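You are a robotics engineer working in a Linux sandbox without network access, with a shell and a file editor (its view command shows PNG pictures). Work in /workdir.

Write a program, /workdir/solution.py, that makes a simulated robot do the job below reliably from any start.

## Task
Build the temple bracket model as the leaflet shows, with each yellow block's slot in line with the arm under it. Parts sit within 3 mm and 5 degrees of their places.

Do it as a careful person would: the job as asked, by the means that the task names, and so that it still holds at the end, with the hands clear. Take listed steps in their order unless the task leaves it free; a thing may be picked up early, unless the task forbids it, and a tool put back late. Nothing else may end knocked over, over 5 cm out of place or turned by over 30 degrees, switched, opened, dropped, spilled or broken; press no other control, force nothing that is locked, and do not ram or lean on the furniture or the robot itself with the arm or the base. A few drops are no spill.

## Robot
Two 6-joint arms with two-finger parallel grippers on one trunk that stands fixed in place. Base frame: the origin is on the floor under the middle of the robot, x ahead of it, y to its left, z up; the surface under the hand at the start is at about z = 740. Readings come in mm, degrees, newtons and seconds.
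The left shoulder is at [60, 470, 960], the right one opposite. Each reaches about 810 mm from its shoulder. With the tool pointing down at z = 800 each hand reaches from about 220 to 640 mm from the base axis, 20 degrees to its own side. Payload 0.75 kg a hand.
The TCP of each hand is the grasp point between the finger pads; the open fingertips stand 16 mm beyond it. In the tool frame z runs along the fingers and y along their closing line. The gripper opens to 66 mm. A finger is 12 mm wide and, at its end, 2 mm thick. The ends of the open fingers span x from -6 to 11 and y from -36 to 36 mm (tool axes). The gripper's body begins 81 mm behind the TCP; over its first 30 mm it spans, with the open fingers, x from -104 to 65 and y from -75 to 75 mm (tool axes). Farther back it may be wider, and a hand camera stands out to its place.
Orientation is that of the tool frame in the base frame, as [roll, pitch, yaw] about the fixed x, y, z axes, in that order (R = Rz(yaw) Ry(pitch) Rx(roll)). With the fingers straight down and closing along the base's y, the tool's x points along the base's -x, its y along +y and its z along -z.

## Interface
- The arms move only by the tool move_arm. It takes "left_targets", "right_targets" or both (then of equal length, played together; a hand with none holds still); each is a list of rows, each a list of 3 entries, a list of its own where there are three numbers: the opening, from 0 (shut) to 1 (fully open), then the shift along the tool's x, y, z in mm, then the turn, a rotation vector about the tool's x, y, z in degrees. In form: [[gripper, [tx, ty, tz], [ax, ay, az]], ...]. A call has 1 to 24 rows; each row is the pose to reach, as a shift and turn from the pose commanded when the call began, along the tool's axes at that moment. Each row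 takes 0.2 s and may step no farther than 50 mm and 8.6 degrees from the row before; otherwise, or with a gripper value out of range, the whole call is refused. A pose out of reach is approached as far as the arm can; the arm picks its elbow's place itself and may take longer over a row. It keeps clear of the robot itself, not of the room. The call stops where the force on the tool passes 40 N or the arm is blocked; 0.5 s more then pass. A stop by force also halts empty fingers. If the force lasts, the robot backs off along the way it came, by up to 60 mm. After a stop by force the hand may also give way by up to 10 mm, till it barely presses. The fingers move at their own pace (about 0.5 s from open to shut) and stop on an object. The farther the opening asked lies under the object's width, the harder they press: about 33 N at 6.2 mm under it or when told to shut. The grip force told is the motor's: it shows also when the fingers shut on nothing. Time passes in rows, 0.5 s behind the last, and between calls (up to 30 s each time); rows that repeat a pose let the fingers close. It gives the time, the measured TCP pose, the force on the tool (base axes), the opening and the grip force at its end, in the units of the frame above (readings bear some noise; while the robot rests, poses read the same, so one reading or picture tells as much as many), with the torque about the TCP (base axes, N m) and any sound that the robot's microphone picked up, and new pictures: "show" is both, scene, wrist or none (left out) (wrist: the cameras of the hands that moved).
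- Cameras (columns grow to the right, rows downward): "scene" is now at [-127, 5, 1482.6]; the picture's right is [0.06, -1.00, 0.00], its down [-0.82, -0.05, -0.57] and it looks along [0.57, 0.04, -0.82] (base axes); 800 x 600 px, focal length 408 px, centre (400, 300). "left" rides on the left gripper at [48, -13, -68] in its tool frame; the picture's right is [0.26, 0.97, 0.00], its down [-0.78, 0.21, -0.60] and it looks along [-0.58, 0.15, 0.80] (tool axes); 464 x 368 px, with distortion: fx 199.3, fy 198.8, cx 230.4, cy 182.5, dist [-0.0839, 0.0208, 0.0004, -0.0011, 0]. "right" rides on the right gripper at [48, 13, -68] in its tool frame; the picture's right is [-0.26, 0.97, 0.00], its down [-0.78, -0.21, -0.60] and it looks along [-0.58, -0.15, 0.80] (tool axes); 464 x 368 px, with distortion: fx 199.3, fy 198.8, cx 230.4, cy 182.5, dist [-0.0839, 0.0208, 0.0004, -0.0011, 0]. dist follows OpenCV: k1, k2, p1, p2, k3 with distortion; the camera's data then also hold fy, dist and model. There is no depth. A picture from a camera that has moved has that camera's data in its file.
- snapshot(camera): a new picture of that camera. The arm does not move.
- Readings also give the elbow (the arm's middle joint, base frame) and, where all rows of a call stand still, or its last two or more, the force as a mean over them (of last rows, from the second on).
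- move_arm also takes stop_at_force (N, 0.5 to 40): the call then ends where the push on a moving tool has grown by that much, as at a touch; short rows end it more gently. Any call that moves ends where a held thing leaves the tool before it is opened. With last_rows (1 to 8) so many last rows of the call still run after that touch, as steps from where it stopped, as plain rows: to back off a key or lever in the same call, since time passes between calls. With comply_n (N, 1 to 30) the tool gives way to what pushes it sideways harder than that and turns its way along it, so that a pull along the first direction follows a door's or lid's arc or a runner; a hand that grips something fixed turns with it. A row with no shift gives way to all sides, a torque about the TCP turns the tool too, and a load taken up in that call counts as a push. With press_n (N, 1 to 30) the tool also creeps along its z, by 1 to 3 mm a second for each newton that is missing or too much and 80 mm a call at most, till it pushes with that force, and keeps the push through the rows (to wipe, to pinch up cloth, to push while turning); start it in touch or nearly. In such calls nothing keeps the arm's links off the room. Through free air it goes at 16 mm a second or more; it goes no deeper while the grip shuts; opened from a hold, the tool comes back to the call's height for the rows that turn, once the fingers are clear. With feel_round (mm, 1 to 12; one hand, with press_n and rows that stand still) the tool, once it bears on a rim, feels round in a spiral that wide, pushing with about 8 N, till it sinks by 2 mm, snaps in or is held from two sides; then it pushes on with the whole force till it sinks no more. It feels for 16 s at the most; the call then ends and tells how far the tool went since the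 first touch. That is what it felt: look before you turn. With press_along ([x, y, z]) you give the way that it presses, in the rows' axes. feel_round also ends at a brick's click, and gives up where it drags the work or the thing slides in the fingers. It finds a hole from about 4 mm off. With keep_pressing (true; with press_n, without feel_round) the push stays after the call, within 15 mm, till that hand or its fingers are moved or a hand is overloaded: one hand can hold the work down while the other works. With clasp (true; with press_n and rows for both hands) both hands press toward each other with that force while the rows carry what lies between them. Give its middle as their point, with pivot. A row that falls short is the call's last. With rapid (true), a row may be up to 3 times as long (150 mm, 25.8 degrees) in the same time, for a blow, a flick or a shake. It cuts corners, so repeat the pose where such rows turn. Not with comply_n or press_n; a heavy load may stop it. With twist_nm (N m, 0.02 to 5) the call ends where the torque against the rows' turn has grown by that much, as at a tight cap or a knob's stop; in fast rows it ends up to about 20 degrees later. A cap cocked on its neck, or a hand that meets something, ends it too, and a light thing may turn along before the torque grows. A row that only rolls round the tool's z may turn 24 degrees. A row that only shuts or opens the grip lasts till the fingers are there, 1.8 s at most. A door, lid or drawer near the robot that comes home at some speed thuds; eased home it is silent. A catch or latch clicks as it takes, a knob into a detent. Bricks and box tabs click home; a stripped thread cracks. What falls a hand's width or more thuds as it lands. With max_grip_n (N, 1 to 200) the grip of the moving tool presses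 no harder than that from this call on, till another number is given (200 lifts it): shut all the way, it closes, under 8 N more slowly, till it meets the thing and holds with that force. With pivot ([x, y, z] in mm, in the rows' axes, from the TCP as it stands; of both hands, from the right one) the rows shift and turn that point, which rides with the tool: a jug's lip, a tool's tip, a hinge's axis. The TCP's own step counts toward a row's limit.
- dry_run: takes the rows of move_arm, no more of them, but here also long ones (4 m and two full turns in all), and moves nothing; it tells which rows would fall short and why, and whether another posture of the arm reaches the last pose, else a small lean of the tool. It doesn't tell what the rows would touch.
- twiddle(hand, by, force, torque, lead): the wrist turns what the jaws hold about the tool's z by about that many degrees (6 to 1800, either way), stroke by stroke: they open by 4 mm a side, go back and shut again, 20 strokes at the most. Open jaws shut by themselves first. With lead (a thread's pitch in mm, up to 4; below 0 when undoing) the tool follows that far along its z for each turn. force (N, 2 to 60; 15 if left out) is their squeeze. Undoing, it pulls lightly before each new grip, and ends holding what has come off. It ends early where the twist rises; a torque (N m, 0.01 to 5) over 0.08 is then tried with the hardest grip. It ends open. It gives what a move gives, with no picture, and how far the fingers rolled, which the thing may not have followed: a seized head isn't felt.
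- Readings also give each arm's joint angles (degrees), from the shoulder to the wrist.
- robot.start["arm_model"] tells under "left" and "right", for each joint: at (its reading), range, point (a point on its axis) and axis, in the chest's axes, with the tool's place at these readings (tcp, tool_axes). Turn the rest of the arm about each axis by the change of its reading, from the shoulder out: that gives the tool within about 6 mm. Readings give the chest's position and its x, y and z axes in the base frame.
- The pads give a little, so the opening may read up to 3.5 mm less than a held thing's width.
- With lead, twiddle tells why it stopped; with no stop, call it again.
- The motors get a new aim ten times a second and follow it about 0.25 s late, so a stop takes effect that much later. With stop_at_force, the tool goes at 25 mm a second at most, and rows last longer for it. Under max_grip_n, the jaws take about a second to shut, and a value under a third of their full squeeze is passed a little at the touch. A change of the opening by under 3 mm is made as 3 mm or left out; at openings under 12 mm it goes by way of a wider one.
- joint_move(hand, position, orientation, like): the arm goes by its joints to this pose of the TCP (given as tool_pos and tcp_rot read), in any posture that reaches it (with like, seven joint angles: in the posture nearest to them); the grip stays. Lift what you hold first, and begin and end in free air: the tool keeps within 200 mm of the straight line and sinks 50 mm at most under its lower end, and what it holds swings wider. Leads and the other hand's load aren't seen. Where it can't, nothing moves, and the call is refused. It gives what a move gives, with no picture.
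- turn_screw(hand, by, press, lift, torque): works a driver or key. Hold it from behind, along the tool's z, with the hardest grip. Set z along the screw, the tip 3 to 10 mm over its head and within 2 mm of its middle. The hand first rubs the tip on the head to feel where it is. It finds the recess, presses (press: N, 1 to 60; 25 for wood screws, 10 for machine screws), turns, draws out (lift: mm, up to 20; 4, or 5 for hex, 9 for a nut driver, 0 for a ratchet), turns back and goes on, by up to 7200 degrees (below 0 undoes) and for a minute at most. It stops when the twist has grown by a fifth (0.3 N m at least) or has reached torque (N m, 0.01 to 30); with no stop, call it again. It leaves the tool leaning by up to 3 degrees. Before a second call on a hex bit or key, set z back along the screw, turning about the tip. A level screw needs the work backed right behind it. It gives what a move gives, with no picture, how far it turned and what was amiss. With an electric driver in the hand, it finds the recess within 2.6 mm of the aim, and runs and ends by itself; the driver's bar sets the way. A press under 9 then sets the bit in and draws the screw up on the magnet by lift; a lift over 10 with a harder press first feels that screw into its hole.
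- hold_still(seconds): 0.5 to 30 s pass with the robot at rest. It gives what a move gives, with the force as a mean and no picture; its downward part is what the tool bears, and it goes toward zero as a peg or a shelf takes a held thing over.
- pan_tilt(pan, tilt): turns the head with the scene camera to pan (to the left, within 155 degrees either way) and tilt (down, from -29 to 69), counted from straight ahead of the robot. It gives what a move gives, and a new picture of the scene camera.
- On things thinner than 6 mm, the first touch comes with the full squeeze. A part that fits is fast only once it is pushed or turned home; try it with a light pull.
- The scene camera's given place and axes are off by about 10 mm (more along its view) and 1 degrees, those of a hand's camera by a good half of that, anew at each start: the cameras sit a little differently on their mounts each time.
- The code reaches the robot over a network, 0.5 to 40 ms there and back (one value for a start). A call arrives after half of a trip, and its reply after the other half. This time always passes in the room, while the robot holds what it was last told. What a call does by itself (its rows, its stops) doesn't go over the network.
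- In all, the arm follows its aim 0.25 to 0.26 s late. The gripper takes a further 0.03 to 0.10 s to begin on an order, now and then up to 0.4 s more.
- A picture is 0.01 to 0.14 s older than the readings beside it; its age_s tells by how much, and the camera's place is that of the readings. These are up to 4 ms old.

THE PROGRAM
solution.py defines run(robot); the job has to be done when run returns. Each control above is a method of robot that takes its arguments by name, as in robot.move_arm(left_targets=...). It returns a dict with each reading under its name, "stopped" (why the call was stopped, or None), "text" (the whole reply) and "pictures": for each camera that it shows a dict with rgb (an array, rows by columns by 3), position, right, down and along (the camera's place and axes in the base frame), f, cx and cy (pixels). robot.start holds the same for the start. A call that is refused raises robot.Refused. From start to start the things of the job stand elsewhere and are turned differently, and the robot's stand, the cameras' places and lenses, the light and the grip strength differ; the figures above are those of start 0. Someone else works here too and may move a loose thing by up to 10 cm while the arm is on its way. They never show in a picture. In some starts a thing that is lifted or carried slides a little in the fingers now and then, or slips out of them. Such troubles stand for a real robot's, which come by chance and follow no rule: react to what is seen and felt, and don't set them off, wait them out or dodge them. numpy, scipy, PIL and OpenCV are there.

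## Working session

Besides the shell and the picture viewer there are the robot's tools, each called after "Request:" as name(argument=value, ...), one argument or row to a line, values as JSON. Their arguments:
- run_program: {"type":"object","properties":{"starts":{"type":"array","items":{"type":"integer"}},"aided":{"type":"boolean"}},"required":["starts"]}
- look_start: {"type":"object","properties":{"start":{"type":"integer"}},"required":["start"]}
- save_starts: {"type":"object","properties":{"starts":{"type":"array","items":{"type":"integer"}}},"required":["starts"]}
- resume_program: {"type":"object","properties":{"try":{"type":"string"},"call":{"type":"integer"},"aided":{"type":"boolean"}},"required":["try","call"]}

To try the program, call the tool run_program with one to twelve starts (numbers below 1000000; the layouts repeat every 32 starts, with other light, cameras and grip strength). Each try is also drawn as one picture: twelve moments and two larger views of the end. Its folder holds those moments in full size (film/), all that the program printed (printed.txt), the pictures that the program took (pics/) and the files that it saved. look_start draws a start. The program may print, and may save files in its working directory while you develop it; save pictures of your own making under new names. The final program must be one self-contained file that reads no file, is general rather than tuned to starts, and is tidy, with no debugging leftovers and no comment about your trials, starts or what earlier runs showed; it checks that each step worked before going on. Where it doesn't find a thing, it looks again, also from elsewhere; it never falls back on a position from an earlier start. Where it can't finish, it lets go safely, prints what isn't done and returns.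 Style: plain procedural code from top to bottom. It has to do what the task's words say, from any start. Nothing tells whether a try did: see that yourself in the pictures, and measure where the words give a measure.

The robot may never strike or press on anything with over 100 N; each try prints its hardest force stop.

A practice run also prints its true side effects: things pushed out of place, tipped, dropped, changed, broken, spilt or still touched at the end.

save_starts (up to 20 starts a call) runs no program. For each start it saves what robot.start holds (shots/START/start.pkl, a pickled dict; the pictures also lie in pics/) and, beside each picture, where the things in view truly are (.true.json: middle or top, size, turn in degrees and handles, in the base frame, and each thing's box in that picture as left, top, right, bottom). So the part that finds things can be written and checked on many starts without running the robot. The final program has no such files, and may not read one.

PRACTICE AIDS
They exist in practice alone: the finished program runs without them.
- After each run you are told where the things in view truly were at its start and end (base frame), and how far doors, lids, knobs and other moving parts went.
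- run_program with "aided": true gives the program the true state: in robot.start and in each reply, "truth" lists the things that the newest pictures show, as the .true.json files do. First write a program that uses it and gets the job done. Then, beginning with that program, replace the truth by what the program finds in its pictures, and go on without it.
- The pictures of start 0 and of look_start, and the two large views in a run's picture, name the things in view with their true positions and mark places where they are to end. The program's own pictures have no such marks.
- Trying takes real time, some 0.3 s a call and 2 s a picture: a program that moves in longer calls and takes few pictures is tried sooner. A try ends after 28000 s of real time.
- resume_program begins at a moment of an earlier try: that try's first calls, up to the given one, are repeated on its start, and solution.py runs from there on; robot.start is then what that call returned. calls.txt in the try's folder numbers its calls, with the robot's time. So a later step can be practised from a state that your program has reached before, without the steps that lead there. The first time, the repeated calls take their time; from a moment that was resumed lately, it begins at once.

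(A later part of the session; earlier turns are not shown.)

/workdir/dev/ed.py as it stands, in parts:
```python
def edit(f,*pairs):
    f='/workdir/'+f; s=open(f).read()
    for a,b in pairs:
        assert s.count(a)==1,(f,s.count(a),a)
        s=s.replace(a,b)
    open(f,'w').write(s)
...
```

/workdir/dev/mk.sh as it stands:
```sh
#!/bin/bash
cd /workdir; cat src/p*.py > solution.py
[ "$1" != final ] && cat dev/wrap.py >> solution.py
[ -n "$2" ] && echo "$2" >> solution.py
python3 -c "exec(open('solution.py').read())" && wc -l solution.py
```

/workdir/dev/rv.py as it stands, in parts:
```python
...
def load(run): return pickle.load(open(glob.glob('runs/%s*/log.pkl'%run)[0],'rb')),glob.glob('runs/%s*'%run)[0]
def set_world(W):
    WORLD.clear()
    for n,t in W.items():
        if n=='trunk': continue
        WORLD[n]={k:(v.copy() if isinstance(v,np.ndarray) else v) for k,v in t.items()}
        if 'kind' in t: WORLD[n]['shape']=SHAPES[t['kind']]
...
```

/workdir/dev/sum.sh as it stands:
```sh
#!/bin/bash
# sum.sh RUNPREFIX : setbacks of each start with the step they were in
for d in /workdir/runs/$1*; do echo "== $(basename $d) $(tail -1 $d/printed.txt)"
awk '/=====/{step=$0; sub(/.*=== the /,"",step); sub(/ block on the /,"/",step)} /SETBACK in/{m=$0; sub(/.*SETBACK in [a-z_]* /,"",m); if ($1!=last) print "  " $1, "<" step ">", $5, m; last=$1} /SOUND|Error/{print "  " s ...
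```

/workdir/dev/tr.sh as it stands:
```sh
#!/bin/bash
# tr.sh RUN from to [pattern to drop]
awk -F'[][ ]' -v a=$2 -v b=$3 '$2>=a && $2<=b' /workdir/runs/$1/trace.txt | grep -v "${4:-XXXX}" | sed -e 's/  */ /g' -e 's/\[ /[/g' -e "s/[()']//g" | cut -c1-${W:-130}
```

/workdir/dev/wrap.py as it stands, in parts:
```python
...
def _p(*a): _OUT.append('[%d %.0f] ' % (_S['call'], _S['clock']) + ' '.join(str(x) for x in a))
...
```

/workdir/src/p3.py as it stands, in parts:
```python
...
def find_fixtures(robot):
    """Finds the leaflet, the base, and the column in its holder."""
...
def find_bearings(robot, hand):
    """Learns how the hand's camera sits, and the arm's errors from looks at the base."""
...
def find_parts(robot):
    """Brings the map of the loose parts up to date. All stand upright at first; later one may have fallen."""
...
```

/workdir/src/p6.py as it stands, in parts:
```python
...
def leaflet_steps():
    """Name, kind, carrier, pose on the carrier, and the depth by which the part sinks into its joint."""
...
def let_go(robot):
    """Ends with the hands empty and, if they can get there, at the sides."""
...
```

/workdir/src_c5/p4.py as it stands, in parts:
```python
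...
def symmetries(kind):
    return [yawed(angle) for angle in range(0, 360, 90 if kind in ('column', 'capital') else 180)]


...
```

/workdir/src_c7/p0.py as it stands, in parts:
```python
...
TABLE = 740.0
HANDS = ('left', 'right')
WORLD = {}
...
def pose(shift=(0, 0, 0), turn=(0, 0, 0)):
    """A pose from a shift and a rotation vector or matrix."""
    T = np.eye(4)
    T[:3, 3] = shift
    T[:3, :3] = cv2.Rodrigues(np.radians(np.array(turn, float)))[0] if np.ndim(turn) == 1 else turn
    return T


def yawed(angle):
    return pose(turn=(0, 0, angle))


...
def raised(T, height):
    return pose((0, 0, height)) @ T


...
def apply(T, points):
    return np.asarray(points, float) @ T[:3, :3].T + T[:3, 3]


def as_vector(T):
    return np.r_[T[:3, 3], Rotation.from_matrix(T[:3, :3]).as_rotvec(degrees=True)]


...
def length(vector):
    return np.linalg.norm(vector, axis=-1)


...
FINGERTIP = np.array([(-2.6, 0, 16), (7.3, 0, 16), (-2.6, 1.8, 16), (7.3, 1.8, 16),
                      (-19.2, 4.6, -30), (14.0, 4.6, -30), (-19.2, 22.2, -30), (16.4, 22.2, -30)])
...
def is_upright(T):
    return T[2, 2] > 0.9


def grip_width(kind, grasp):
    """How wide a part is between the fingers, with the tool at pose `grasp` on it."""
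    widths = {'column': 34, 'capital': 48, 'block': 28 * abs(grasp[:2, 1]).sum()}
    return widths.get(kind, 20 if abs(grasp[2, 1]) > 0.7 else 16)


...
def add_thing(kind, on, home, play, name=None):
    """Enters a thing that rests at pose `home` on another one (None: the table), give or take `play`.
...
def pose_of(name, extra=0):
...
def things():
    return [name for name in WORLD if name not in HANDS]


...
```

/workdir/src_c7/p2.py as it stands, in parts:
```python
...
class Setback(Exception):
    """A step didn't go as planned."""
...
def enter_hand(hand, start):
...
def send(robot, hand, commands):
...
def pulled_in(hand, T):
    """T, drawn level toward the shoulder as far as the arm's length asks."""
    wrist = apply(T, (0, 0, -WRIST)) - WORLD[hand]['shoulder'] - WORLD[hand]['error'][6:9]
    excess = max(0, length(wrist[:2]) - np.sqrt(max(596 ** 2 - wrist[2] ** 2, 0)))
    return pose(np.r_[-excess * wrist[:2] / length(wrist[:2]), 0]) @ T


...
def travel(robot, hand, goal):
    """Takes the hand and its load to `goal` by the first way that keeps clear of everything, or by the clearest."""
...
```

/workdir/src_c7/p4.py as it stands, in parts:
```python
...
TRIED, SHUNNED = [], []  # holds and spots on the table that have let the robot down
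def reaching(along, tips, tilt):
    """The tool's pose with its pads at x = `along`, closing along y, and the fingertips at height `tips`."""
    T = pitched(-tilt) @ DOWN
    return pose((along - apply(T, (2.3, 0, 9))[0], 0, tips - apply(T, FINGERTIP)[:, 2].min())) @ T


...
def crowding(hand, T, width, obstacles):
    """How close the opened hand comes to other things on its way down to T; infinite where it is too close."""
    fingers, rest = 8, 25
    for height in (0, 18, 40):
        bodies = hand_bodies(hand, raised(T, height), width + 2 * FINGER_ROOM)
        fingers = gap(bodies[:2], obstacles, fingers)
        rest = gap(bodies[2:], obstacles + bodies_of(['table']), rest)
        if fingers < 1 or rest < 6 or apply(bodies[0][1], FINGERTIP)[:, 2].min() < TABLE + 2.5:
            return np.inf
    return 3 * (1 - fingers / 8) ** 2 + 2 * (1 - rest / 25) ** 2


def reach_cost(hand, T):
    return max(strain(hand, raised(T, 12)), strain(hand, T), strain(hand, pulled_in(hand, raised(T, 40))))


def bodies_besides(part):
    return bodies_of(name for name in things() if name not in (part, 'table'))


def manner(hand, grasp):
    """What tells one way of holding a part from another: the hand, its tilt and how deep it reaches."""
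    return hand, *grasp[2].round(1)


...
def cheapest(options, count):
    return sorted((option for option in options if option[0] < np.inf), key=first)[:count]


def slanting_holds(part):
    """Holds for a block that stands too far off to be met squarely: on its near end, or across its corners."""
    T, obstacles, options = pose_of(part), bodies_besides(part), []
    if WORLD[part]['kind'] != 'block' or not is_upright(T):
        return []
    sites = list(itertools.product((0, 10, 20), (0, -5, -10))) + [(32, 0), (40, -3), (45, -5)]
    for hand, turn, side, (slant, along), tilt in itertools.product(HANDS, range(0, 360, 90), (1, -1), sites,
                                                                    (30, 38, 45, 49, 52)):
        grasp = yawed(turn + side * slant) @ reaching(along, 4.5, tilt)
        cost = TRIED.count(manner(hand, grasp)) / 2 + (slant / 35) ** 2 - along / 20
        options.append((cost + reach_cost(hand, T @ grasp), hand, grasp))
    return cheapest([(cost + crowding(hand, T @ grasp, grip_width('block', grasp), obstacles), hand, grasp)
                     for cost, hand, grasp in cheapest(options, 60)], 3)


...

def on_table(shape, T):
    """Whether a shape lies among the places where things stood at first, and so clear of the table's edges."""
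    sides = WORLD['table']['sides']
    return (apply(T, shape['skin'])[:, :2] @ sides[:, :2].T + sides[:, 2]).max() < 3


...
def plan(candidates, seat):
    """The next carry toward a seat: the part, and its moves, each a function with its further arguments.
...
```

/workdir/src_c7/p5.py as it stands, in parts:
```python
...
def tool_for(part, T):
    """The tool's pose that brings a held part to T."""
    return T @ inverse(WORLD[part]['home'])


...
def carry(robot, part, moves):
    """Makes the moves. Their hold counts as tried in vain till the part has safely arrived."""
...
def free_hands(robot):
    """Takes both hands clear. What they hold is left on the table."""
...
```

View /workdir/pics/a.png

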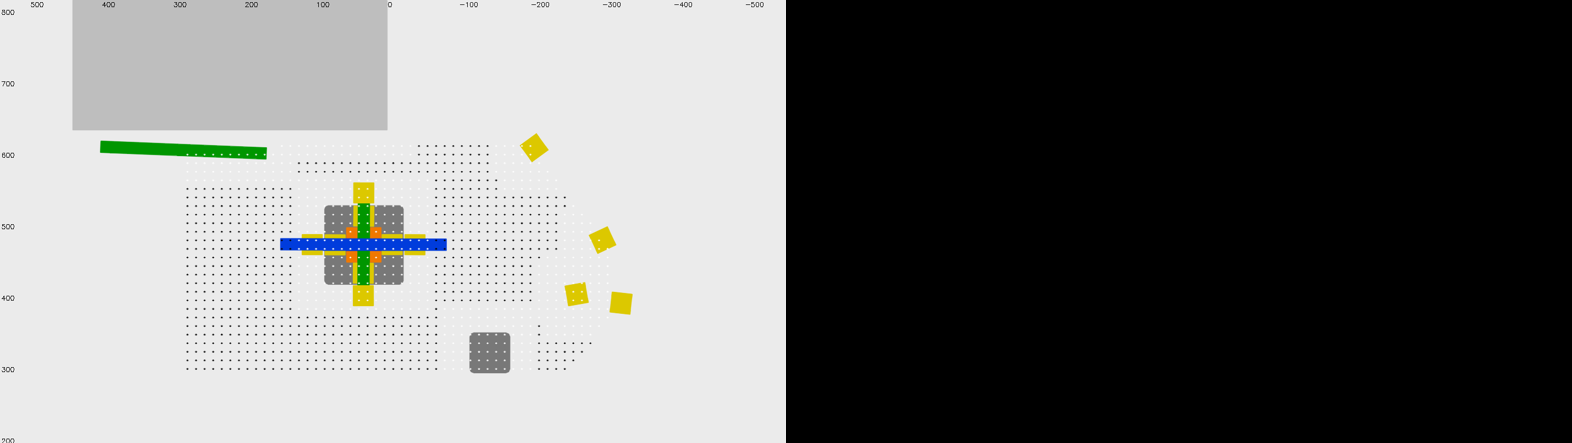

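```bash
cd /workdir && cat > e_tmp.py <<'EOF'
from dev.ed import *
f='src/p4.py'
edit(f,(cut(f,'def slanting_holds(part):','def on_table('),'''def leaning(roll):
    return pose((0, 0, 13), (roll, 0, 0)) @ pose((0, 0, -13))


def slanting_holds(part):
    """Holds for a part that can't be met squarely: a far block on its near end or across its corners, and an arm
    with the hand leaning away from what stands beside it."""
    kind, T, obstacles, styles, found = WORLD[part]['kind'], pose_of(part), bodies_besides(part), [], []
    if kind == 'block' and is_upright(T):
        sites = list(itertools.product((0, 10, 20), (0, -5, -10))) + [(32, 0), (40, -3), (45, -5)]
        styles = [((slant / 35) ** 2 - along / 20, yawed(heading + side * slant) @ reaching(along, 4.5, tilt))
                  for heading, side, (slant, along), tilt in itertools.product((0, 90), (1, -1), sites, (30, 38, 45, 49, 52))]
    elif kind not in ('column', 'capital') and is_upright(T):
        styles = [(cost / 2 + abs(roll) / 100, leaning(roll) @ style)
                  for cost, style in upright_styles(kind) for roll in (-18, -10, 10, 18)]
    options = [(cost + TRIED.count(manner(hand, style)) / 2 + reach_cost(hand, T @ turn @ style), hand, turn @ style)
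               for hand, (cost, style), turn in itertools.product(HANDS, styles, symmetries(kind))]
    for cost, hand, grasp in cheapest(options, 600):
        if len(found) < 40:
            found += cheapest([(cost + crowding(hand, T @ grasp, grip_width(kind, grasp), obstacles), hand, grasp)], 1)
    return cheapest(found, 3)


def squeezed(kind, grasp):
    """A grasp once the fingers have closed: a part that they meet at a small slant turns square, and a block
    slips ahead."""
    slant = (np.degrees(np.arctan2(grasp[1, 1], grasp[0, 1])) + 45) % 90 - 45
    if kind == 'block' and abs(slant) < 25:
        return yawed(-slant) @ pose(-abs(slant) / 4 * grasp[:3, 2] * (1, 1, 0)) @ grasp
    roll = np.degrees(np.arctan2(grasp[2, 1], abs(grasp[1, 1]))) * np.sign(grasp[1, 1])
    return leaning(-roll) @ grasp if 0.1 < abs(grasp[2, 1]) < 0.5 else grasp


'''),
("""        if fingers < 1 or rest < 6 or apply(bodies[0][1], FINGERTIP)[:, 2].min() < TABLE + 2.5:
""","""        if fingers < 1 or rest < 6 or min(apply(U, shape['pieces'][0])[:, 2].min() for shape, U in bodies[:2]) < TABLE + 2.5:
"""))
EOF
python3 e_tmp.py && cat > dev/x2.py <<'EOF'
from rv import *
L,d=load(sys.argv[1])
l=[l for l in L if l[0]=='plan' and l[1]>=int(sys.argv[2])][0]
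set_world(l[2]); c,seat=l[3],l[4]
t=time.time(); r=slanting_holds(c[0]); print(time.time()-t)
for x in r: print(x[0],x[1],x[2][:3,3],x[2][:3,1],x[2][:3,2],squeezed(WORLD[c[0]]['kind'],x[2])[:3,1])
t=time.time(); p,m=plan(c,seat); print(time.time()-t,p,[(x[0].__name__,x[1] if isinstance(x[1],str) else as_vector(x[1])) if len(x)>1 else x[0].__name__ for x in m])
EOF
python3 dev/x2.py 024_start50 801; grep -l "slipped out" runs/*/trace.txt | tr '\n' ' '; for f in $(grep -l "slipped out" runs/02*/trace.txt runs/019*/trace.txt); do echo $f; grep -m1 -B3 "slipped out" $f | cut -c1-170; tail -1 $(dirname $f)/printed.txt; done
```

```text
1.9502387046813965
0.45818101721569454 left [-16.3    2.52  27.3 ] [ 0.    0.98 -0.17] [ 0.17 -0.17 -0.97] [ 0.  1. -0.]
0.47093996319483966 left [-19.3    2.34  26.29] [-0.   -0.98  0.17] [-0.   -0.17 -0.98] [-0. -1.  0.]
0.47200073593178565 left [-14.7    2.34  26.29] [ 0.    0.98 -0.17] [ 0.   -0.17 -0.98] [ 0.  1. -0.]
7.029442310333252 long green 1 [('pick', 'left'), ('set_down', array([355.5, 211. , 740. ,   0. ,   0. ,  60. ]))]
runs/020_start0/trace.txt runs/021_start6/trace.txt runs/022_start9/trace.txt runs/020_start0/trace.txt
[700 904] insert 
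[700 904] travel ('left', '[495.1  83.  971.6]', '[-45.6  49.9  39.5  12.2  77.8 -48.2]')
[701 907] STOPPED stopped in row 5 (left hand): the held thing left the tool; the commanded pose is now the measured one [-9.2, 0.5, -1.3] [-1.8, 0.2, -0.7]
[701 907] SETBACK in travel the long green 1 has slipped out of the fingers
placed 15 calls 779 cpu 103
runs/021_start6/trace.txt
[114 173] travel ('left', '[516.2  47.  888.8]', '[-45.9  56.6  43.8  17.2  64.6 -51.2]')
[116 179] STOPPED stopped in row 2 (left hand): the held thing left the tool; the commanded pose is now the measured one [-6.5, 7.4, -2.3] [-1.0, -1.0, 0.3]
[116 179] SOUND ['heard: thud']
[116 179] SETBACK in travel the capital 1 has slipped out of the fingers
placed 15 calls 917 cpu 129
runs/022_start9/trace.txt
[451 612] insert 
[451 612] travel ('left', '[504.8  85.  934.7]', '[-30.4  50.   49.3 -28.8  65.7  68.3]')
[452 614] STOPPED stopped in row 4 (left hand): the held thing left the tool; the commanded pose is now the measured one [-1.9, 0.6, -0.6] [-1.0, -0.8, -0.3]
[452 614] SETBACK in travel the middle blue 1 has slipped out of the fingers
placed 19 calls 980 cpu 163
```

```bash
cd /workdir && dev/sum.sh 020_start0 12; dev/sum.sh 021_start6 12; dev/sum.sh 022_start9 12; W=170 dev/tr.sh 020_start0 701 779 "look\|nudge\|glide" | head -40
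```

```text
== 020_start0 placed 15 calls 779 cpu 103
  [180 <far/short green> pick the block 2 is not where it was
  [701 <long green> travel the long green 1 has slipped out of the fingers
  [720 <long green> pick the fingers did not close on the long green 1
  [743 <long green> pick the fingers did not close on the long green 1
  [760 <long green> pick the fingers did not close on the long green 1
  [777 <long green> pick the fingers did not close on the long green 1
== 021_start6 placed 15 calls 917 cpu 129
  [79 <capital> pick the capital 1 is not where it was
  [116 179] SOUND ['heard: thud']
  [116 <capital> travel the capital 1 has slipped out of the fingers
  [915 <long green> insert the long green 1 does not go into its joint
  [916 <long green> free_hands there is no room to put the long green 1 down
  [917 <long green> free_hands there is no room to put the long green 1 down
== 022_start9 placed 19 calls 980 cpu 163
  [452 <middle blue> travel the middle blue 1 has slipped out of the fingers
  [970 <near/long green> build_step no grasp on the block is free
  [973 <near/long green> build_step no grasp on the block is free
  [974 <near/long green> build_step no grasp on the block is free
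  [975 <near/long green> build_step no grasp on the block is free
  [976 <near/long green> build_step no grasp on the block is free
  [977 <near/long green> build_step no grasp on the block is free
  [978 <near/long green> build_step no grasp on the block is free
  [979 <near/long green> build_step no grasp on the block is free
  [980 <near/long green> build_step no grasp on the block is free
[701 907] STOPPED stopped in row 5 left hand: the held thing left the tool; the commanded pose is now the measured one [-9.2, 0.5, -1.3] [-1.8, 0.2, -0.7]
[701 907] SETBACK in travel the long green 1 has slipped out of the fingers
[701 907] SETBACK in insert the long green 1 has slipped out of the fingers
[701 907] SETBACK in build_step the long green 1 has slipped out of the fingers
[701 907] free_hands 
[703 910] find_parts 
[703 910] travel left, [230. 470. 1010.], [0.1 -24.9 120.8 -2.4 85.1 -1.6]
[706 916] discover scene [lG1, [611.7 308.2 126. ]]
[706 916] build_step =========== the long green
[706 916] plan long green 1 [611.7 308.2 126. ] cost 0.6 left tcp [26.9 -0. 22.5] z [-0.3 0. -0.9] relay None 1.1s
[706 916] pick 
[706 916] travel left, [595.8 329.9 814.5], [-9.1 52. 67. -20.9 48.9 54.1]
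[720 932] SETBACK in pick the fingers did not close on the long green 1
[720 932] SETBACK in build_step the fingers did not close on the long green 1
[720 932] free_hands 
[722 934] find_parts 
[722 934] travel left, [230. 470. 1010.], [0.3 -25.1 120.5 -2. 85.7 -1.5]
[725 941] discover scene [lG1, [610.5 307.5 126. ]]
[725 941] build_step =========== the long green
[725 941] plan long green 1 [610.5 307.5 126. ] cost 0.6 left tcp [26.9 -0. 22.5] z [-0.3 0. -0.9] relay None 1.2s
[725 941] pick 
[725 941] travel left, [594.7 329.2 814.5], [-8.9 51.5 67.3 -20.7 49. 54.2]
[743 959] SETBACK in pick the fingers did not close on the long green 1
[743 959] SETBACK in build_step the fingers did not close on the long green 1
[743 959] free_hands 
[745 962] find_parts 
[745 962] travel left, [230. 470. 1010.], [0.4 -25.3 120.4 -1.6 86. -1.7]
[748 968] discover scene [lG1, [607.8 305.7 126. ]]
[748 968] build_step =========== the long green
[748 968] plan long green 1 [607.8 305.7 126. ] cost 0.6 left tcp [26.9 -0. 22.5] z [-0.3 0. -0.9] relay None 1.1s
[748 968] pick 
[748 968] travel left, [592. 327.5 814.5], [-9.1 50.9 67.9 -20.3 49. 54. ]
[760 983] SETBACK in pick the fingers did not close on the long green 1
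[760 983] SETBACK in build_step the fingers did not close on the long green 1
[760 983] free_hands 
[762 985] find_parts 
[762 985] travel left, [230. 470. 1010.], [0.2 -25.3 120.5 -1.5 85.9 -1.9]
[765 992] discover scene [lG1, [605.8 304.4 126. ]]
[765 992] build_step =========== the long green
[765 992] plan long green 1 [605.8 304.4 126. ] cost 0.6 left tcp [26.9 -0. 22.5] z [-0.3 0. -0.9] relay None 1.1s
```

View /workdir/runs/020_start0/film.png

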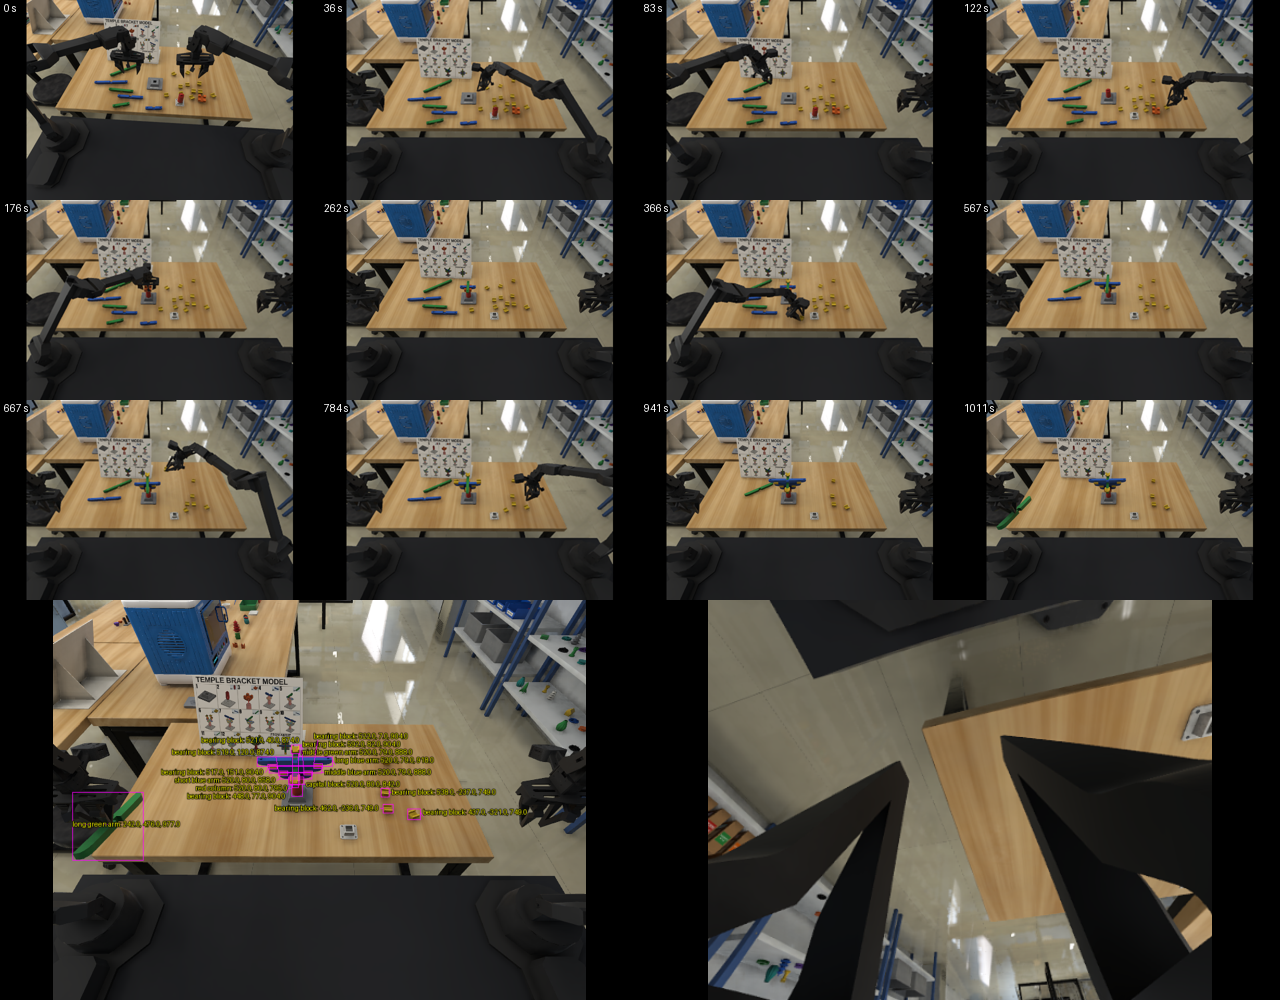

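```bash
cd /workdir && cat > dev/exp2.py <<'EOF'

import random as _rd
def _drop(robot, part, seat):
    hand = WORLD[part]['on']; keep = globals()['follow']
    def fol(robot, hand, route, free=True):
        globals()['follow'] = keep
        k = min(_rd.randint(1, 4), len(route) - 1); keep(robot, hand, route[:k])
        WORLD[hand]['opening'] = WORLD[hand]['width'] + 12; keep(robot, hand, route[k:k + 2])
        _p('DROPPED at', pose_of(hand)[:3, 3]); WORLD[hand]['opening'] = 0; send(robot, hand, [WORLD[hand]['command']] * 4)
    globals()['follow'] = fol
    try: travel(robot, hand, pulled_in(hand, raised(tool_for(part, seat), 42)))
    finally: globals()['follow'] = keep
def _run(robot):
    _rd.seed(int(robot.start['left_tool_pos'][0] * 10))
    for hand in HANDS: enter_hand(hand, robot.start)
    add_thing('table', None, pose((0, 0, TABLE)), np.zeros(6), 'table')
    free_hands(robot); find_fixtures(robot)
    for hand in HANDS: find_bearings(robot, hand)
    find_parts(robot)
    poses = {'base': pose_of('base')}
    for name, kind, carrier, home, _ in leaflet_steps(): poses[name] = poses[carrier] @ home
    for step in leaflet_steps():
        name, kind = step[:2]; seat = poses[name]
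        if name[4:] not in _STEPS: continue
        _p('=========== the', name[4:]); c0 = _S['call']; dropped = False; story = []; TRIED.clear(); part = None
        for rounds in range(6):
            try:
                if rounds or story:
                    free_hands(robot); find_parts(robot)
                cands = sorted((n for n in things() if WORLD[n]['kind'] == kind), key=lambda n: (is_upright(pose_of(n)), length(pose_of(n)[:2, 3] - pose_of('base')[:2, 3])))
                if not cands: raise Setback('none found')
                for _ in range(6):
                    p, moves = plan(cands, seat)
                    if dropped: story.append('%s up%s %s' % (pose_of(p)[:2, 3].round(), pose_of(p)[2, :3].round(1), '+'.join(m[0].__name__ for m in moves)))
                    part = carry(robot, p, moves); cands = [part]
                    if WORLD[part]['on'] in HANDS: break
                else: raise Setback('no end')
                if not dropped:
                    dropped = True; _drop(robot, part, seat)
                story.append('OK'); free_hands(robot); break
            except (Setback, robot.Refused) as e:
                if 'slipped' not in str(e) or story: story.append('!' + str(e)[:45])
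        print(c0, kind, '|', ' ; '.join(story).replace('  ', ' ').replace('. ', ' ').replace('.]', ']').replace('-0 ', '0 ').replace('  ', ' '))
    let_go(robot)
EOF
dev/mk.sh dev "$(cat dev/exp2.py)
_STEPS = ['column', 'capital', 'short blue', 'short green', 'far block on the short green', 'left block on the short blue', 'middle blue', 'long green']"
```

```text
1948 solution.py
```

Request:
run_program(
  starts=[0,1,2,3,50],
  aided=true,
)

```text
start 0: the program ran to its end; ended at 1024 s after 624 calls; force stops 0; side effects: none; picture: runs/028_start0/film.png
truly, at the start (base frame, mm): red column middle [370.0, -95.0, 789.0], turned -90.0 degrees; capital block middle [401.0, -238.0, 754.0], turned -98.0 degrees; short blue arm middle [310.0, 70.0, 753.0], turned -85.0 degrees; short green arm middle [320.0, 279.0, 753.0], turned -75.0 degrees; bearing block middle [418.0, -5.0, 749.0], turned -80.0 degrees; bearing block middle [411.0, -175.0, 749.0], turned -65.0 degrees; bearing block middle [465.0, -191.0, 749.0], turned -95.0 degrees; bearing block middle [462.0, -236.0, 749.0], turned -92.0 degrees; middle blue arm middle [387.0, 232.0, 753.0], turned -91.0 degrees; middle green arm middle [437.0, 305.0, 753.0], turned -93.0 degrees; bearing block middle [500.0, -102.0, 749.0], turned -91.0 degrees; bearing block middle [520.0, -152.0, 749.0], turned -84.0 degrees; bearing block middle [437.0, -107.0, 749.0], turned -66.0 degrees; bearing block middle [437.0, -321.0, 749.0], turned -68.0 degrees; long blue arm middle [506.0, 393.0, 753.0], turned -85.0 degrees; long green arm middle [637.0, 323.0, 753.0], turned -55.0 degrees
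truly, at the end (base frame, mm): red column middle [380.0, -161.0, 757.0], turned 177.0 degrees; capital block middle [528.0, 220.0, 754.0], turned -61.0 degrees; short blue arm middle [350.0, 27.0, 753.0], turned -120.0 degrees; short green arm middle [319.0, 276.0, 753.0], turned -89.0 degrees; bearing block middle [321.0, 111.0, 749.0], turned 30.0 degrees; bearing block middle [416.0, -175.0, 749.0], turned -70.0 degrees; bearing block middle [465.0, -191.0, 749.0], turned -95.0 degrees; bearing block middle [462.0, -236.0, 749.0], turned -92.0 degrees; middle blue arm middle [426.0, 53.0, 753.0], turned 90.0 degrees; middle green arm middle [437.0, 305.0, 753.0], turned -93.0 degrees; bearing block middle [500.0, -102.0, 749.0], turned -91.0 degrees; bearing block middle [520.0, -152.0, 749.0], turned -84.0 degrees; bearing block middle [437.0, -107.0, 749.0], turned -66.0 degrees; bearing block middle [437.0, -321.0, 749.0], turned -68.0 degrees; long blue arm middle [504.0, 392.0, 753.0], turned -89.0 degrees; long green arm middle [585.0, -214.0, 753.0], turned -91.0 degrees
35 column | !no grasp on the column is free ; !no grasp on the column is free ; !no grasp on the column is free ; !no grasp on the column is free ; !no grasp on the column is free
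65 capital | [411 84] up[0 0 1] pick ; OK
134 short blue | [368 56] up[0 0 1] pick ; OK
176 short green | [336 253] up[0 1 0] pick+hand_over+put_away ; [ 606 -250] up[ 0 0 1] pick+set_down ; [322 143] up[ 0 0 1] pick ; OK
281 block | [445 72] up[0 0 1] pick ; OK
326 block | [429 70] up[0 0.9 0.5] pick+put_away ; !the block 3 is not where it was ; [434 78] up[0 0 1] pick ; OK
402 middle blue | [397 232] up[0 1 0] pick+hand_over+put_away ; [429 55] up[0 0 1] pick ; OK
510 long green | [592 275] up[0 1 0] pick+hand_over+put_away ; !the long green 1 is not where it was ; [590 277] up[0 1 0] pick+hand_over+put_away ; !the long green 1 is not where it was ; [592 275] up[0 1 0] pick+hand_over+put_away ; [ 588 -171] up[0 0 1] pick ; !the long green 1 is not where it was ; [ 589 -188] up[0 0 1] pick ; !the long green 1 is not where it was ; [ 589 -188] up[0 0 1] pick ; !the long green 1 is not where it was
placed 0 calls 624 cpu 127

start 1: the program ran to its end; ended at 827 s after 486 calls; force stops 0; side effects: none; picture: runs/028_start1/film.png
truly, at the start (base frame, mm): red column middle [320.0, -145.0, 789.0], turned -90.0 degrees; capital block middle [324.0, -268.0, 754.0], turned -88.0 degrees; short blue arm middle [370.0, 28.0, 753.0], turned -104.0 degrees; short green arm middle [350.0, 160.0, 753.0], turned -104.0 degrees; bearing block middle [496.0, -96.0, 749.0], turned -87.0 degrees; bearing block middle [428.0, -94.0, 749.0], turned -58.0 degrees; bearing block middle [401.0, -202.0, 749.0], turned -68.0 degrees; bearing block middle [381.0, -361.0, 749.0], turned -93.0 degrees; middle blue arm middle [341.0, 315.0, 753.0], turned -97.0 degrees; middle green arm middle [401.0, 292.0, 753.0], turned -90.0 degrees; bearing block middle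 [603.0, -118.0, 749.0], turned -94.0 degrees; bearing block middle [478.0, -188.0, 749.0], turned -115.0 degrees; bearing block middle [417.0, -300.0, 749.0], turned -67.0 degrees; bearing block middle [467.0, -315.0, 749.0], turned -89.0 degrees; long blue arm middle [450.0, 260.0, 753.0], turned -91.0 degrees; long green arm middle [530.0, 238.0, 753.0], turned -75.0 degrees
truly, at the end (base frame, mm): red column middle [318.0, -193.0, 764.0], turned 90.0 degrees; capital block middle [530.0, -247.0, 754.0], turned -61.0 degrees; short blue arm middle [350.0, -22.0, 753.0], turned -61.0 degrees; short green arm middle [349.0, 116.0, 753.0], turned 58.0 degrees; bearing block middle [530.0, -79.0, 749.0], turned -180.0 degrees; bearing block middle [402.0, -104.0, 749.0], turned -30.0 degrees; bearing block middle [401.0, -202.0, 749.0], turned -68.0 degrees; bearing block middle [381.0, -361.0, 749.0], turned -93.0 degrees; middle blue arm middle [348.0, 283.0, 753.0], turned 90.0 degrees; middle green arm middle [401.0, 292.0, 753.0], turned -90.0 degrees; bearing block middle [603.0, -118.0, 749.0], turned -94.0 degrees; bearing block middle [478.0, -188.0, 749.0], turned -115.0 degrees; bearing block middle [417.0, -300.0, 749.0], turned -67.0 degrees; bearing block middle [467.0, -315.0, 749.0], turned -89.0 degrees; long blue arm middle [450.0, 260.0, 753.0], turned -91.0 degrees; long green arm middle [504.0, 238.0, 753.0], turned 90.0 degrees
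32 column | [ 299 -150] up[ 0 1 -0] pick+hand_over ; !the column 1 is not where it was ; [ 299 -151] up[ 0 1 -0] pick+hand_over ; !the column 1 is not where it was ; [ 299 -150] up[ 0 1 -0] pick+hand_over ; !the column 1 is not where it was ; [ 299 -150] up[ 0 1 -0] pick+hand_over ; !the column 1 is not where it was ; [ 299 -150] up[ 0 1 -0] pick+hand_over ; !the column 1 is not where it was
101 capital | [ 313 -266] up[0 0 1] pick ; OK
148 short blue | [357 37] up[0 1 0] pick+hand_over ; OK
211 short green | [324 159] up[ 0 0 1] pick ; OK
282 block | [408 -92] up[ 0 0 1] pick ; OK
328 block | [467 -44] up[0 0 1] pick ; OK
374 middle blue | [334 314] up[0 0 1] pick ; OK
444 long green | [512 250] up[0 0 1] pick ; OK
placed 0 calls 486 cpu 98

start 2: the program ran to its end; ended at 1371 s after 756 calls; force stops 0; side effects: none; picture: runs/028_start2/film.png
truly, at the start (base frame, mm): red column middle [320.0, -245.0, 789.0], turned -90.0 degrees; capital block middle [293.0, -370.0, 754.0], turned -98.0 degrees; short blue arm middle [284.0, 18.0, 753.0], turned -85.0 degrees; short green arm middle [260.0, 144.0, 753.0], turned -89.0 degrees; bearing block middle [426.0, -222.0, 749.0], turned -82.0 degrees; bearing block middle [381.0, -320.0, 749.0], turned -109.0 degrees; bearing block middle [410.0, -376.0, 749.0], turned -103.0 degrees; bearing block middle [324.0, -445.0, 749.0], turned -65.0 degrees; middle blue arm middle [345.0, 161.0, 753.0], turned -90.0 degrees; middle green arm middle [399.0, 135.0, 753.0], turned -102.0 degrees; bearing block middle [590.0, -242.0, 749.0], turned -105.0 degrees; bearing block middle [596.0, -324.0, 749.0], turned -81.0 degrees; bearing block middle [442.0, -326.0, 749.0], turned -97.0 degrees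; bearing block middle [387.0, -456.0, 749.0], turned -92.0 degrees; long blue arm middle [466.0, 187.0, 753.0], turned -96.0 degrees; long green arm middle [537.0, 232.0, 753.0], turned -84.0 degrees
truly, at the end (base frame, mm): red column middle [320.0, -245.0, 789.0], turned -95.0 degrees; capital block middle [350.0, -125.0, 754.0], turned 152.0 degrees; short blue arm middle [297.0, 16.0, 753.0], turned -90.0 degrees; short green arm middle [506.0, -209.0, 753.0], turned -60.0 degrees; bearing block middle [392.0, -131.0, 754.0], turned -12.0 degrees; bearing block middle [381.0, -320.0, 749.0], turned -109.0 degrees; bearing block middle [455.0, -375.0, 749.0], turned -89.0 degrees; bearing block middle [324.0, -445.0, 749.0], turned -65.0 degrees; middle blue arm middle [557.0, -86.0, 753.0], turned -90.0 degrees; middle green arm middle [399.0, 135.0, 753.0], turned -102.0 degrees; bearing block middle [348.0, -40.0, 749.0], turned 90.0 degrees; bearing block middle [596.0, -324.0, 749.0], turned -81.0 degrees; bearing block middle [442.0, -326.0, 749.0], turned -97.0 degrees; bearing block middle [387.0, -456.0, 749.0], turned -92.0 degrees; long blue arm middle [466.0, 187.0, 753.0], turned -96.0 degrees; long green arm middle [533.0, 185.0, 753.0], turned -89.0 degrees
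31 column | [ 331 -252] up[ 0 0 1] pick ; !the column 1 is not where it was ; [ 332 -245] up[ 0 0 1] pick ; !the column 1 is not where it was ; [ 331 -252] up[0 0 1] pick ; !the column 1 is not where it was ; [ 331 -253] up[0 0 1] pick ; !the column 1 is not where it was ; [ 331 -253] up[ 0 0 1] pick ; !the column 1 is not where it was
170 capital | [ 423 -391] up[0 0 -1] pick+hand_over ; OK
257 short blue | [361 13] up[ 0 0 1] pick ; OK
303 short green | [286 143] up[0 1 0] pick+hand_over ; !the short green 1 is not where it was ; [322 184] up[0 1 0] pick+hand_over ; !the short green 1 has slipped out of the fing ; [312 185] up[0 1 0] pick+hand_over ; OK
473 block | !the block 4 is not where it was ; !the block 2 has slipped out of the fingers ; [ 670 -126] up[0 0 1] pick ; OK
548 block | [ 630 -151] up[ 0 0 -1] pick+hand_over ; OK
612 middle blue | [365 156] up[0 0 1] pick ; OK
692 long green | [555 263] up[0 0 1] pick ; !the long green 1 is not where it was ; [555 262] up[0 0 1] pick ; !the long green 1 is not where it was ; [555 262] up[0 0 1] pick ; OK
placed 0 calls 756 cpu 138

start 3: the program ran to its end; ended at 1232 s after 725 calls; force stops 0; side effects: none; picture: runs/028_start3/film.png
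truly, at the start (base frame, mm): red column middle [370.0, -95.0, 789.0], turned -90.0 degrees; capital block middle [371.0, -190.0, 754.0], turned -78.0 degrees; short blue arm middle [431.0, 167.0, 753.0], turned -89.0 degrees; short green arm middle [340.0, 313.0, 753.0], turned -99.0 degrees; bearing block middle [385.0, -35.0, 749.0], turned -85.0 degrees; bearing block middle [434.0, -120.0, 749.0], turned -77.0 degrees; bearing block middle [457.0, -231.0, 749.0], turned -101.0 degrees; bearing block middle [409.0, -262.0, 749.0], turned -77.0 degrees; middle blue arm middle [399.0, 346.0, 753.0], turned -97.0 degrees; middle green arm middle [447.0, 358.0, 753.0], turned -87.0 degrees; bearing block middle [628.0, -60.0, 749.0], turned -91.0 degrees; bearing block middle [484.0, -147.0, 749.0], turned -94.0 degrees; bearing block middle [636.0, -149.0, 749.0], turned -115.0 degrees; bearing block middle [570.0, -327.0, 749.0], turned -97.0 degrees; long blue arm middle [493.0, 294.0, 753.0], turned -93.0 degrees; long green arm middle [559.0, 317.0, 753.0], turned -98.0 degrees
truly, at the end (base frame, mm): red column middle [348.0, 25.0, 784.0], turned -88.0 degrees; capital block middle [606.0, 193.0, 754.0], turned 180.0 degrees; short blue arm middle [373.0, 138.0, 753.0], turned -120.0 degrees; short green arm middle [426.0, 83.0, 753.0], turned 90.0 degrees; bearing block middle [385.0, -35.0, 749.0], turned -85.0 degrees; bearing block middle [432.0, -128.0, 749.0], turned -85.0 degrees; bearing block middle [457.0, -231.0, 749.0], turned -101.0 degrees; bearing block middle [409.0, -262.0, 749.0], turned -77.0 degrees; middle blue arm middle [397.0, 332.0, 753.0], turned -90.0 degrees; middle green arm middle [447.0, 358.0, 753.0], turned -87.0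 degrees; bearing block middle [347.0, 222.0, 749.0], turned -150.0 degrees; bearing block middle [484.0, -147.0, 749.0], turned -94.0 degrees; bearing block middle [636.0, -149.0, 749.0], turned -115.0 degrees; bearing block middle [570.0, -327.0, 749.0], turned -97.0 degrees; long blue arm middle [493.0, 294.0, 753.0], turned -93.0 degrees; long green arm middle [540.0, 320.0, 753.0], turned 90.0 degrees
61 column | [ 333 -108] up[ 0.5 0.9 0 ] pick+hand_over ; OK
122 capital | !the capital 1 is not where it was ; !the capital 1 has slipped out of the fingers ; [438 -89] up[ 0 0 1] pick+set_down ; [466 -58] up[0 0 1] pick ; OK
226 short blue | [442 185] up[0 0 1] pick ; OK
312 short green | [340 293] up[0 0 1] pick ; OK
381 block | [496 -28] up[0 0 1] pick ; OK
452 block | [425 209] up[0 0.9 0.5] pick+put_away ; !the block 3 is not where it was ; [425 209] up[0 0.9 0.5] pick+put_away ; !the block 3 is not where it was ; [421 217] up[ 0 0 1] pick ; OK
519 middle blue | [396 345] up[0 0 1] pick ; OK
586 long green | [547 316] up[ 0 0 -1] pick+hand_over+put_away ; [ 571 -255] up[0 0 1] pick+put_away ; [ 545 -281] up[0 0 1] pick ; !the long green 1 is not where it was ; [ 549 -279] up[0 0 -1] pick+hand_over ; OK
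placed 0 calls 725 cpu 124

start 50: the program ran to its end; ended at 1184 s after 676 calls; force stops 0; side effects: none; picture: runs/028_start50/film.png
truly, at the start (base frame, mm): red column middle [320.0, -145.0, 789.0], turned -90.0 degrees; capital block middle [304.0, -243.0, 754.0], turned -90.0 degrees; short blue arm middle [286.0, 45.0, 753.0], turned -93.0 degrees; short green arm middle [296.0, 249.0, 753.0], turned -84.0 degrees; bearing block middle [404.0, -67.0, 749.0], turned -120.0 degrees; bearing block middle [368.0, -204.0, 749.0], turned -91.0 degrees; bearing block middle [402.0, -266.0, 749.0], turned -80.0 degrees; bearing block middle [388.0, -327.0, 749.0], turned -97.0 degrees; middle blue arm middle [349.0, 188.0, 753.0], turned -90.0 degrees; middle green arm middle [412.0, 271.0, 753.0], turned -112.0 degrees; bearing block middle [504.0, -96.0, 749.0], turned -104.0 degrees; bearing block middle [483.0, -169.0, 749.0], turned -84.0 degrees; bearing block middle [589.0, -158.0, 749.0], turned -97.0 degrees; bearing block middle [478.0, -306.0, 749.0], turned -63.0 degrees; long blue arm middle [504.0, 291.0, 753.0], turned -96.0 degrees; long green arm middle [603.0, 281.0, 753.0], turned -92.0 degrees
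truly, at the end (base frame, mm): red column middle [314.0, -192.0, 764.0], turned 90.0 degrees; capital block middle [352.0, 36.0, 754.0], turned 88.0 degrees; short blue arm middle [296.0, 117.0, 753.0], turned 90.0 degrees; short green arm middle [324.0, -75.0, 753.0], turned 150.0 degrees; bearing block middle [347.0, 342.0, 749.0], turned -34.0 degrees; bearing block middle [368.0, -204.0, 749.0], turned -91.0 degrees; bearing block middle [402.0, -266.0, 749.0], turned -80.0 degrees; bearing block middle [388.0, -327.0, 749.0], turned -97.0 degrees; middle blue arm middle [555.0, 310.0, 753.0], turned -90.0 degrees; middle green arm middle [412.0, 271.0, 753.0], turned -112.0 degrees; bearing block middle [504.0, -96.0, 749.0], turned -104.0 degrees; bearing block middle [483.0, -169.0, 749.0], turned -84.0 degrees; bearing block middle [589.0, -158.0, 749.0], turned -97.0 degrees; bearing block middle [478.0, -306.0, 749.0], turned -63.0 degrees; long blue arm middle [504.0, 291.0, 753.0], turned -96.0 degrees; long green arm middle [466.0, -58.0, 753.0], turned 0.0 degrees
48 column | [ 329 -143] up[ 0.3 1 0 ] pick+hand_over ; !the column 1 is not where it was ; [ 327 -143] up[ 0.9 0.5 0 ] pick+hand_over ; !the column 1 is not where it was ; [ 328 -144] up[ 0.3 1 0 ] pick+hand_over ; !the column 1 is not where it was ; [ 327 -143] up[ 0.9 0.5 0 ] pick+hand_over ; !the column 1 is not where it was ; [ 333 -135] up[ 0.3 1 0 ] pick+hand_over ; !the column 1 is not where it was
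163 capital | [ 287 -279] up[0 0 1] pick ; OK
212 short blue | [297 47] up[0 1 0] pick+hand_over ; OK
273 short green | [279 244] up[0 1 0] pick+hand_over ; OK
340 block | [519 -31] up[ 0 0 -1] pick+hand_over ; OK
405 block | [431 -49] up[0 0.9 0.5] pick+put_away ; !the block 7 is not where it was ; [432 -48] up[0 0.9 0.5] pick+put_away ; !the block 7 is not where it was ; [432 -49] up[0 0.9 0.5] pick+put_away ; !the block 7 is not where it was ; [431 -48] up[0 0.9 0.5] pick+put_away ; !the block 7 is not where it was ; [423 -44] up[0 0 1] pick+set_down ; [435 -67] up[ 0 0 1] pick ; OK
525 middle blue | [352 229] up[ 0 0 1] pick ; OK
588 long green | [510 131] up[0 1 0] pick+hand_over ; OK
placed 0 calls 676 cpu 138
```

```bash
cd /workdir && W=190 dev/tr.sh 028_start0 510 624 "nudge\|glide\|free_hands\|check_model\|SETBACK in build" | grep -n "" | sed -n '12,200p' | grep "look\|SETBACK\|disc\|plan" | cut -d: -f2- | cut -c1-150 | head -50
```

```text
[527 834] discover scene []
[530 840] look l, [0.5 0.1 -1.2 -0.1 0.1 -0.1] 0.2s 
[530 840] discover left [lG1, [592.3 274.9 110.2]]
[530 840] plan long green 1 [592.3 274.9 110.2] up [-0. 1. 0.] left tcp [17.1 13.3 10. ] z [-0.3 -1. 0. ] [hand_over, [310. 0. 960.], put_away, ] 3.9s
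[532 847] look l, [0.5 -1.2 1.1 0.1 -0. 0.1] 0.4s lG1:164/0.47
[532 847] SETBACK in pick the long green 1 is not where it was
[535 854] discover scene []
[538 860] look l, [0.6 0.7 -1. -0.2 0. -0. ] 0.1s 
[538 860] discover left [lG1, [589.8 276.6 110.2]]
[538 860] plan long green 1 [589.8 276.6 110.2] up [-0. 1. 0.] left tcp [17.1 13.3 10. ] z [-0.3 -1. 0. ] [hand_over, [310. 0. 960.], put_away, ] 3.9s
[540 868] look l, [0.2 -1.4 0.7 0.1 -0. 0.1] 0.4s lG1:164/0.44
[540 868] SETBACK in pick the long green 1 is not where it was
[543 874] discover scene []
[546 880] look l, [0.6 0.5 -0.9 -0.1 0.1 -0.1] 0.1s 
[546 880] discover left [lG1, [592.2 275. 110.2]]
[546 880] plan long green 1 [592.2 275. 110.2] up [-0. 1. 0.] left tcp [21.6 12.1 10. ] z [-0.3 -1. 0. ] [hand_over, [310. 0. 960.], put_away, ] 3.9s
[550 895] look l, [1.3 0.5 0.1 0.2 0. -0. ] 0.3s lG1:130/0.72
[553 897] look l, [0.1 0.4 0.4 -0. -0.1 0. ] 0.5s base:30/0.67 lG1:211/0.65
[555 898] look l, [-0.1 0. 0.3 0. -0.1 0. ] 0.4s lG1:223/0.61
[558 901] look l, [0.3 -0.1 -0.1 0. 0. -0. ] 0.3s mB1:28/0.59 lG1:162/0.68
[562 910] look l, [0.6 1.1 1.4 -0.1 -0.2 -0.2] 0.3s k10:12/0.58 lG1:175/0.62
[565 916] look r, [1.4 2.2 0.2 -0. 0. -0.3] 0.3s column1:31/0.71 lG1:92/0.78
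[567 917] look r, [0.5 0.4 0.2 0.1 -0. 0.1] 0.4s column1:51/0.71 lG1:97/0.76
[569 919] look r, [-1. -0.4 0.3 -0.1 -0. 0.2] 0.1s column1:25/0.75 lG1:122/0.65
[577 930] look r, [0.2 -0.1 0.1 -0. -0. -0. ] 0.2s column1:26/0.72 lG1:130/0.78
[580 937] look r, [-1.6 -2.2 -0.5 0.3 0. 0.2] 0.5s k4:46/0.60 k5:39/0.74 lG1:131/0.70
[590 946] look r, [0.3 -0.4 0.3 -0. 0.2 0.2] 0.5s k5:39/0.66 k8:60/0.70 lG1:164/0.55
[590 946] plan long green 1 [588.5 -171.5 88.5] up [0. 0. 1.] right tcp [-81.7 0. 26.1] z [0.8 0. -0.6] [] 2.5s
[593 954] look r, [-1.4 -0.9 0.1 0.1 -0.3 -0.1] 0.3s column1:20/0.67 lG1:104/0.89
[595 956] look r, [-0.2 -0. -0.4 -0. 0. 0. ] 0.5s holder:28/0.52 column1:11/0.68 lG1:123/0.47
[595 956] SETBACK in pick the long green 1 is not where it was
[599 965] discover scene []
[602 972] look r, [0.4 -0.7 0.7 0.3 0. -0. ] 0.0s 
[602 972] discover right [lG1, [588.5 -188.4 88.5]]
[602 972] plan long green 1 [588.5 -188.4 88.5] up [0. 0. 1.] right tcp [-81.7 0. 20.6] z [0.8 0. -0.6] [] 2.6s
[606 984] look r, [-0.8 -1.1 -0.3 0.2 -0.1 -0. ] 0.3s lG1:81/0.80
[610 987] look r, [0.3 0.2 -0. -0. 0.1 -0. ] 0.5s holder:22/0.66 lG1:116/0.49
[610 987] SETBACK in pick the long green 1 is not where it was
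[613 995] discover scene []
[616 1002] look r, [-0.1 -0.7 0.5 0.3 -0. 0. ] 0.0s 
[616 1002] discover right [lG1, [588.5 -187.7 88.4]]
[616 1002] plan long green 1 [588.5 -187.7 88.4] up [-0. 0. 1.] right tcp [-81.7 0. 26.1] z [0.8 0. -0.6] [] 2.7s
[620 1014] look r, [-0.3 -0.8 -0. 0.2 0. -0. ] 0.5s holder:36/0.68 lG1:98/0.66
[622 1016] look r, [0.2 -0.1 0. 0. -0. -0. ] 0.5s lG1:118/0.49
[622 1016] SETBACK in pick the long green 1 is not where it was
```

```bash
cd /workdir && python3 dev/rv.py 028_start0 530d 532 590 595 && cat > dev/tru.py <<'EOF'
from rv import *
L,d=load(sys.argv[1]); tr=[l for l in L if l[0]=='truth']
for c in sys.argv[3:]:
    t=[t for t in tr if t[1]>=int(c) and any(sys.argv[2] in x['name'] for x in t[2])][0]
    print(t[1],[(x['centre'],x['yaw'],x.get('tilt')) for x in t[2] if sys.argv[2] in x['name']])
EOF
python3 dev/tru.py 028_start0 "long green" 530 532 550 590 595
```

```text
530 [([627.0, 257.0, 748.0], -30.0, 90)]
532 [([627.0, 257.0, 748.0], -30.0, 90)]
550 [([627.0, 257.0, 748.0], -30.0, 90)]
590 [([585.0, -214.0, 753.0], -91.0, 180)]
595 [([585.0, -214.0, 753.0], -91.0, 180)]
```

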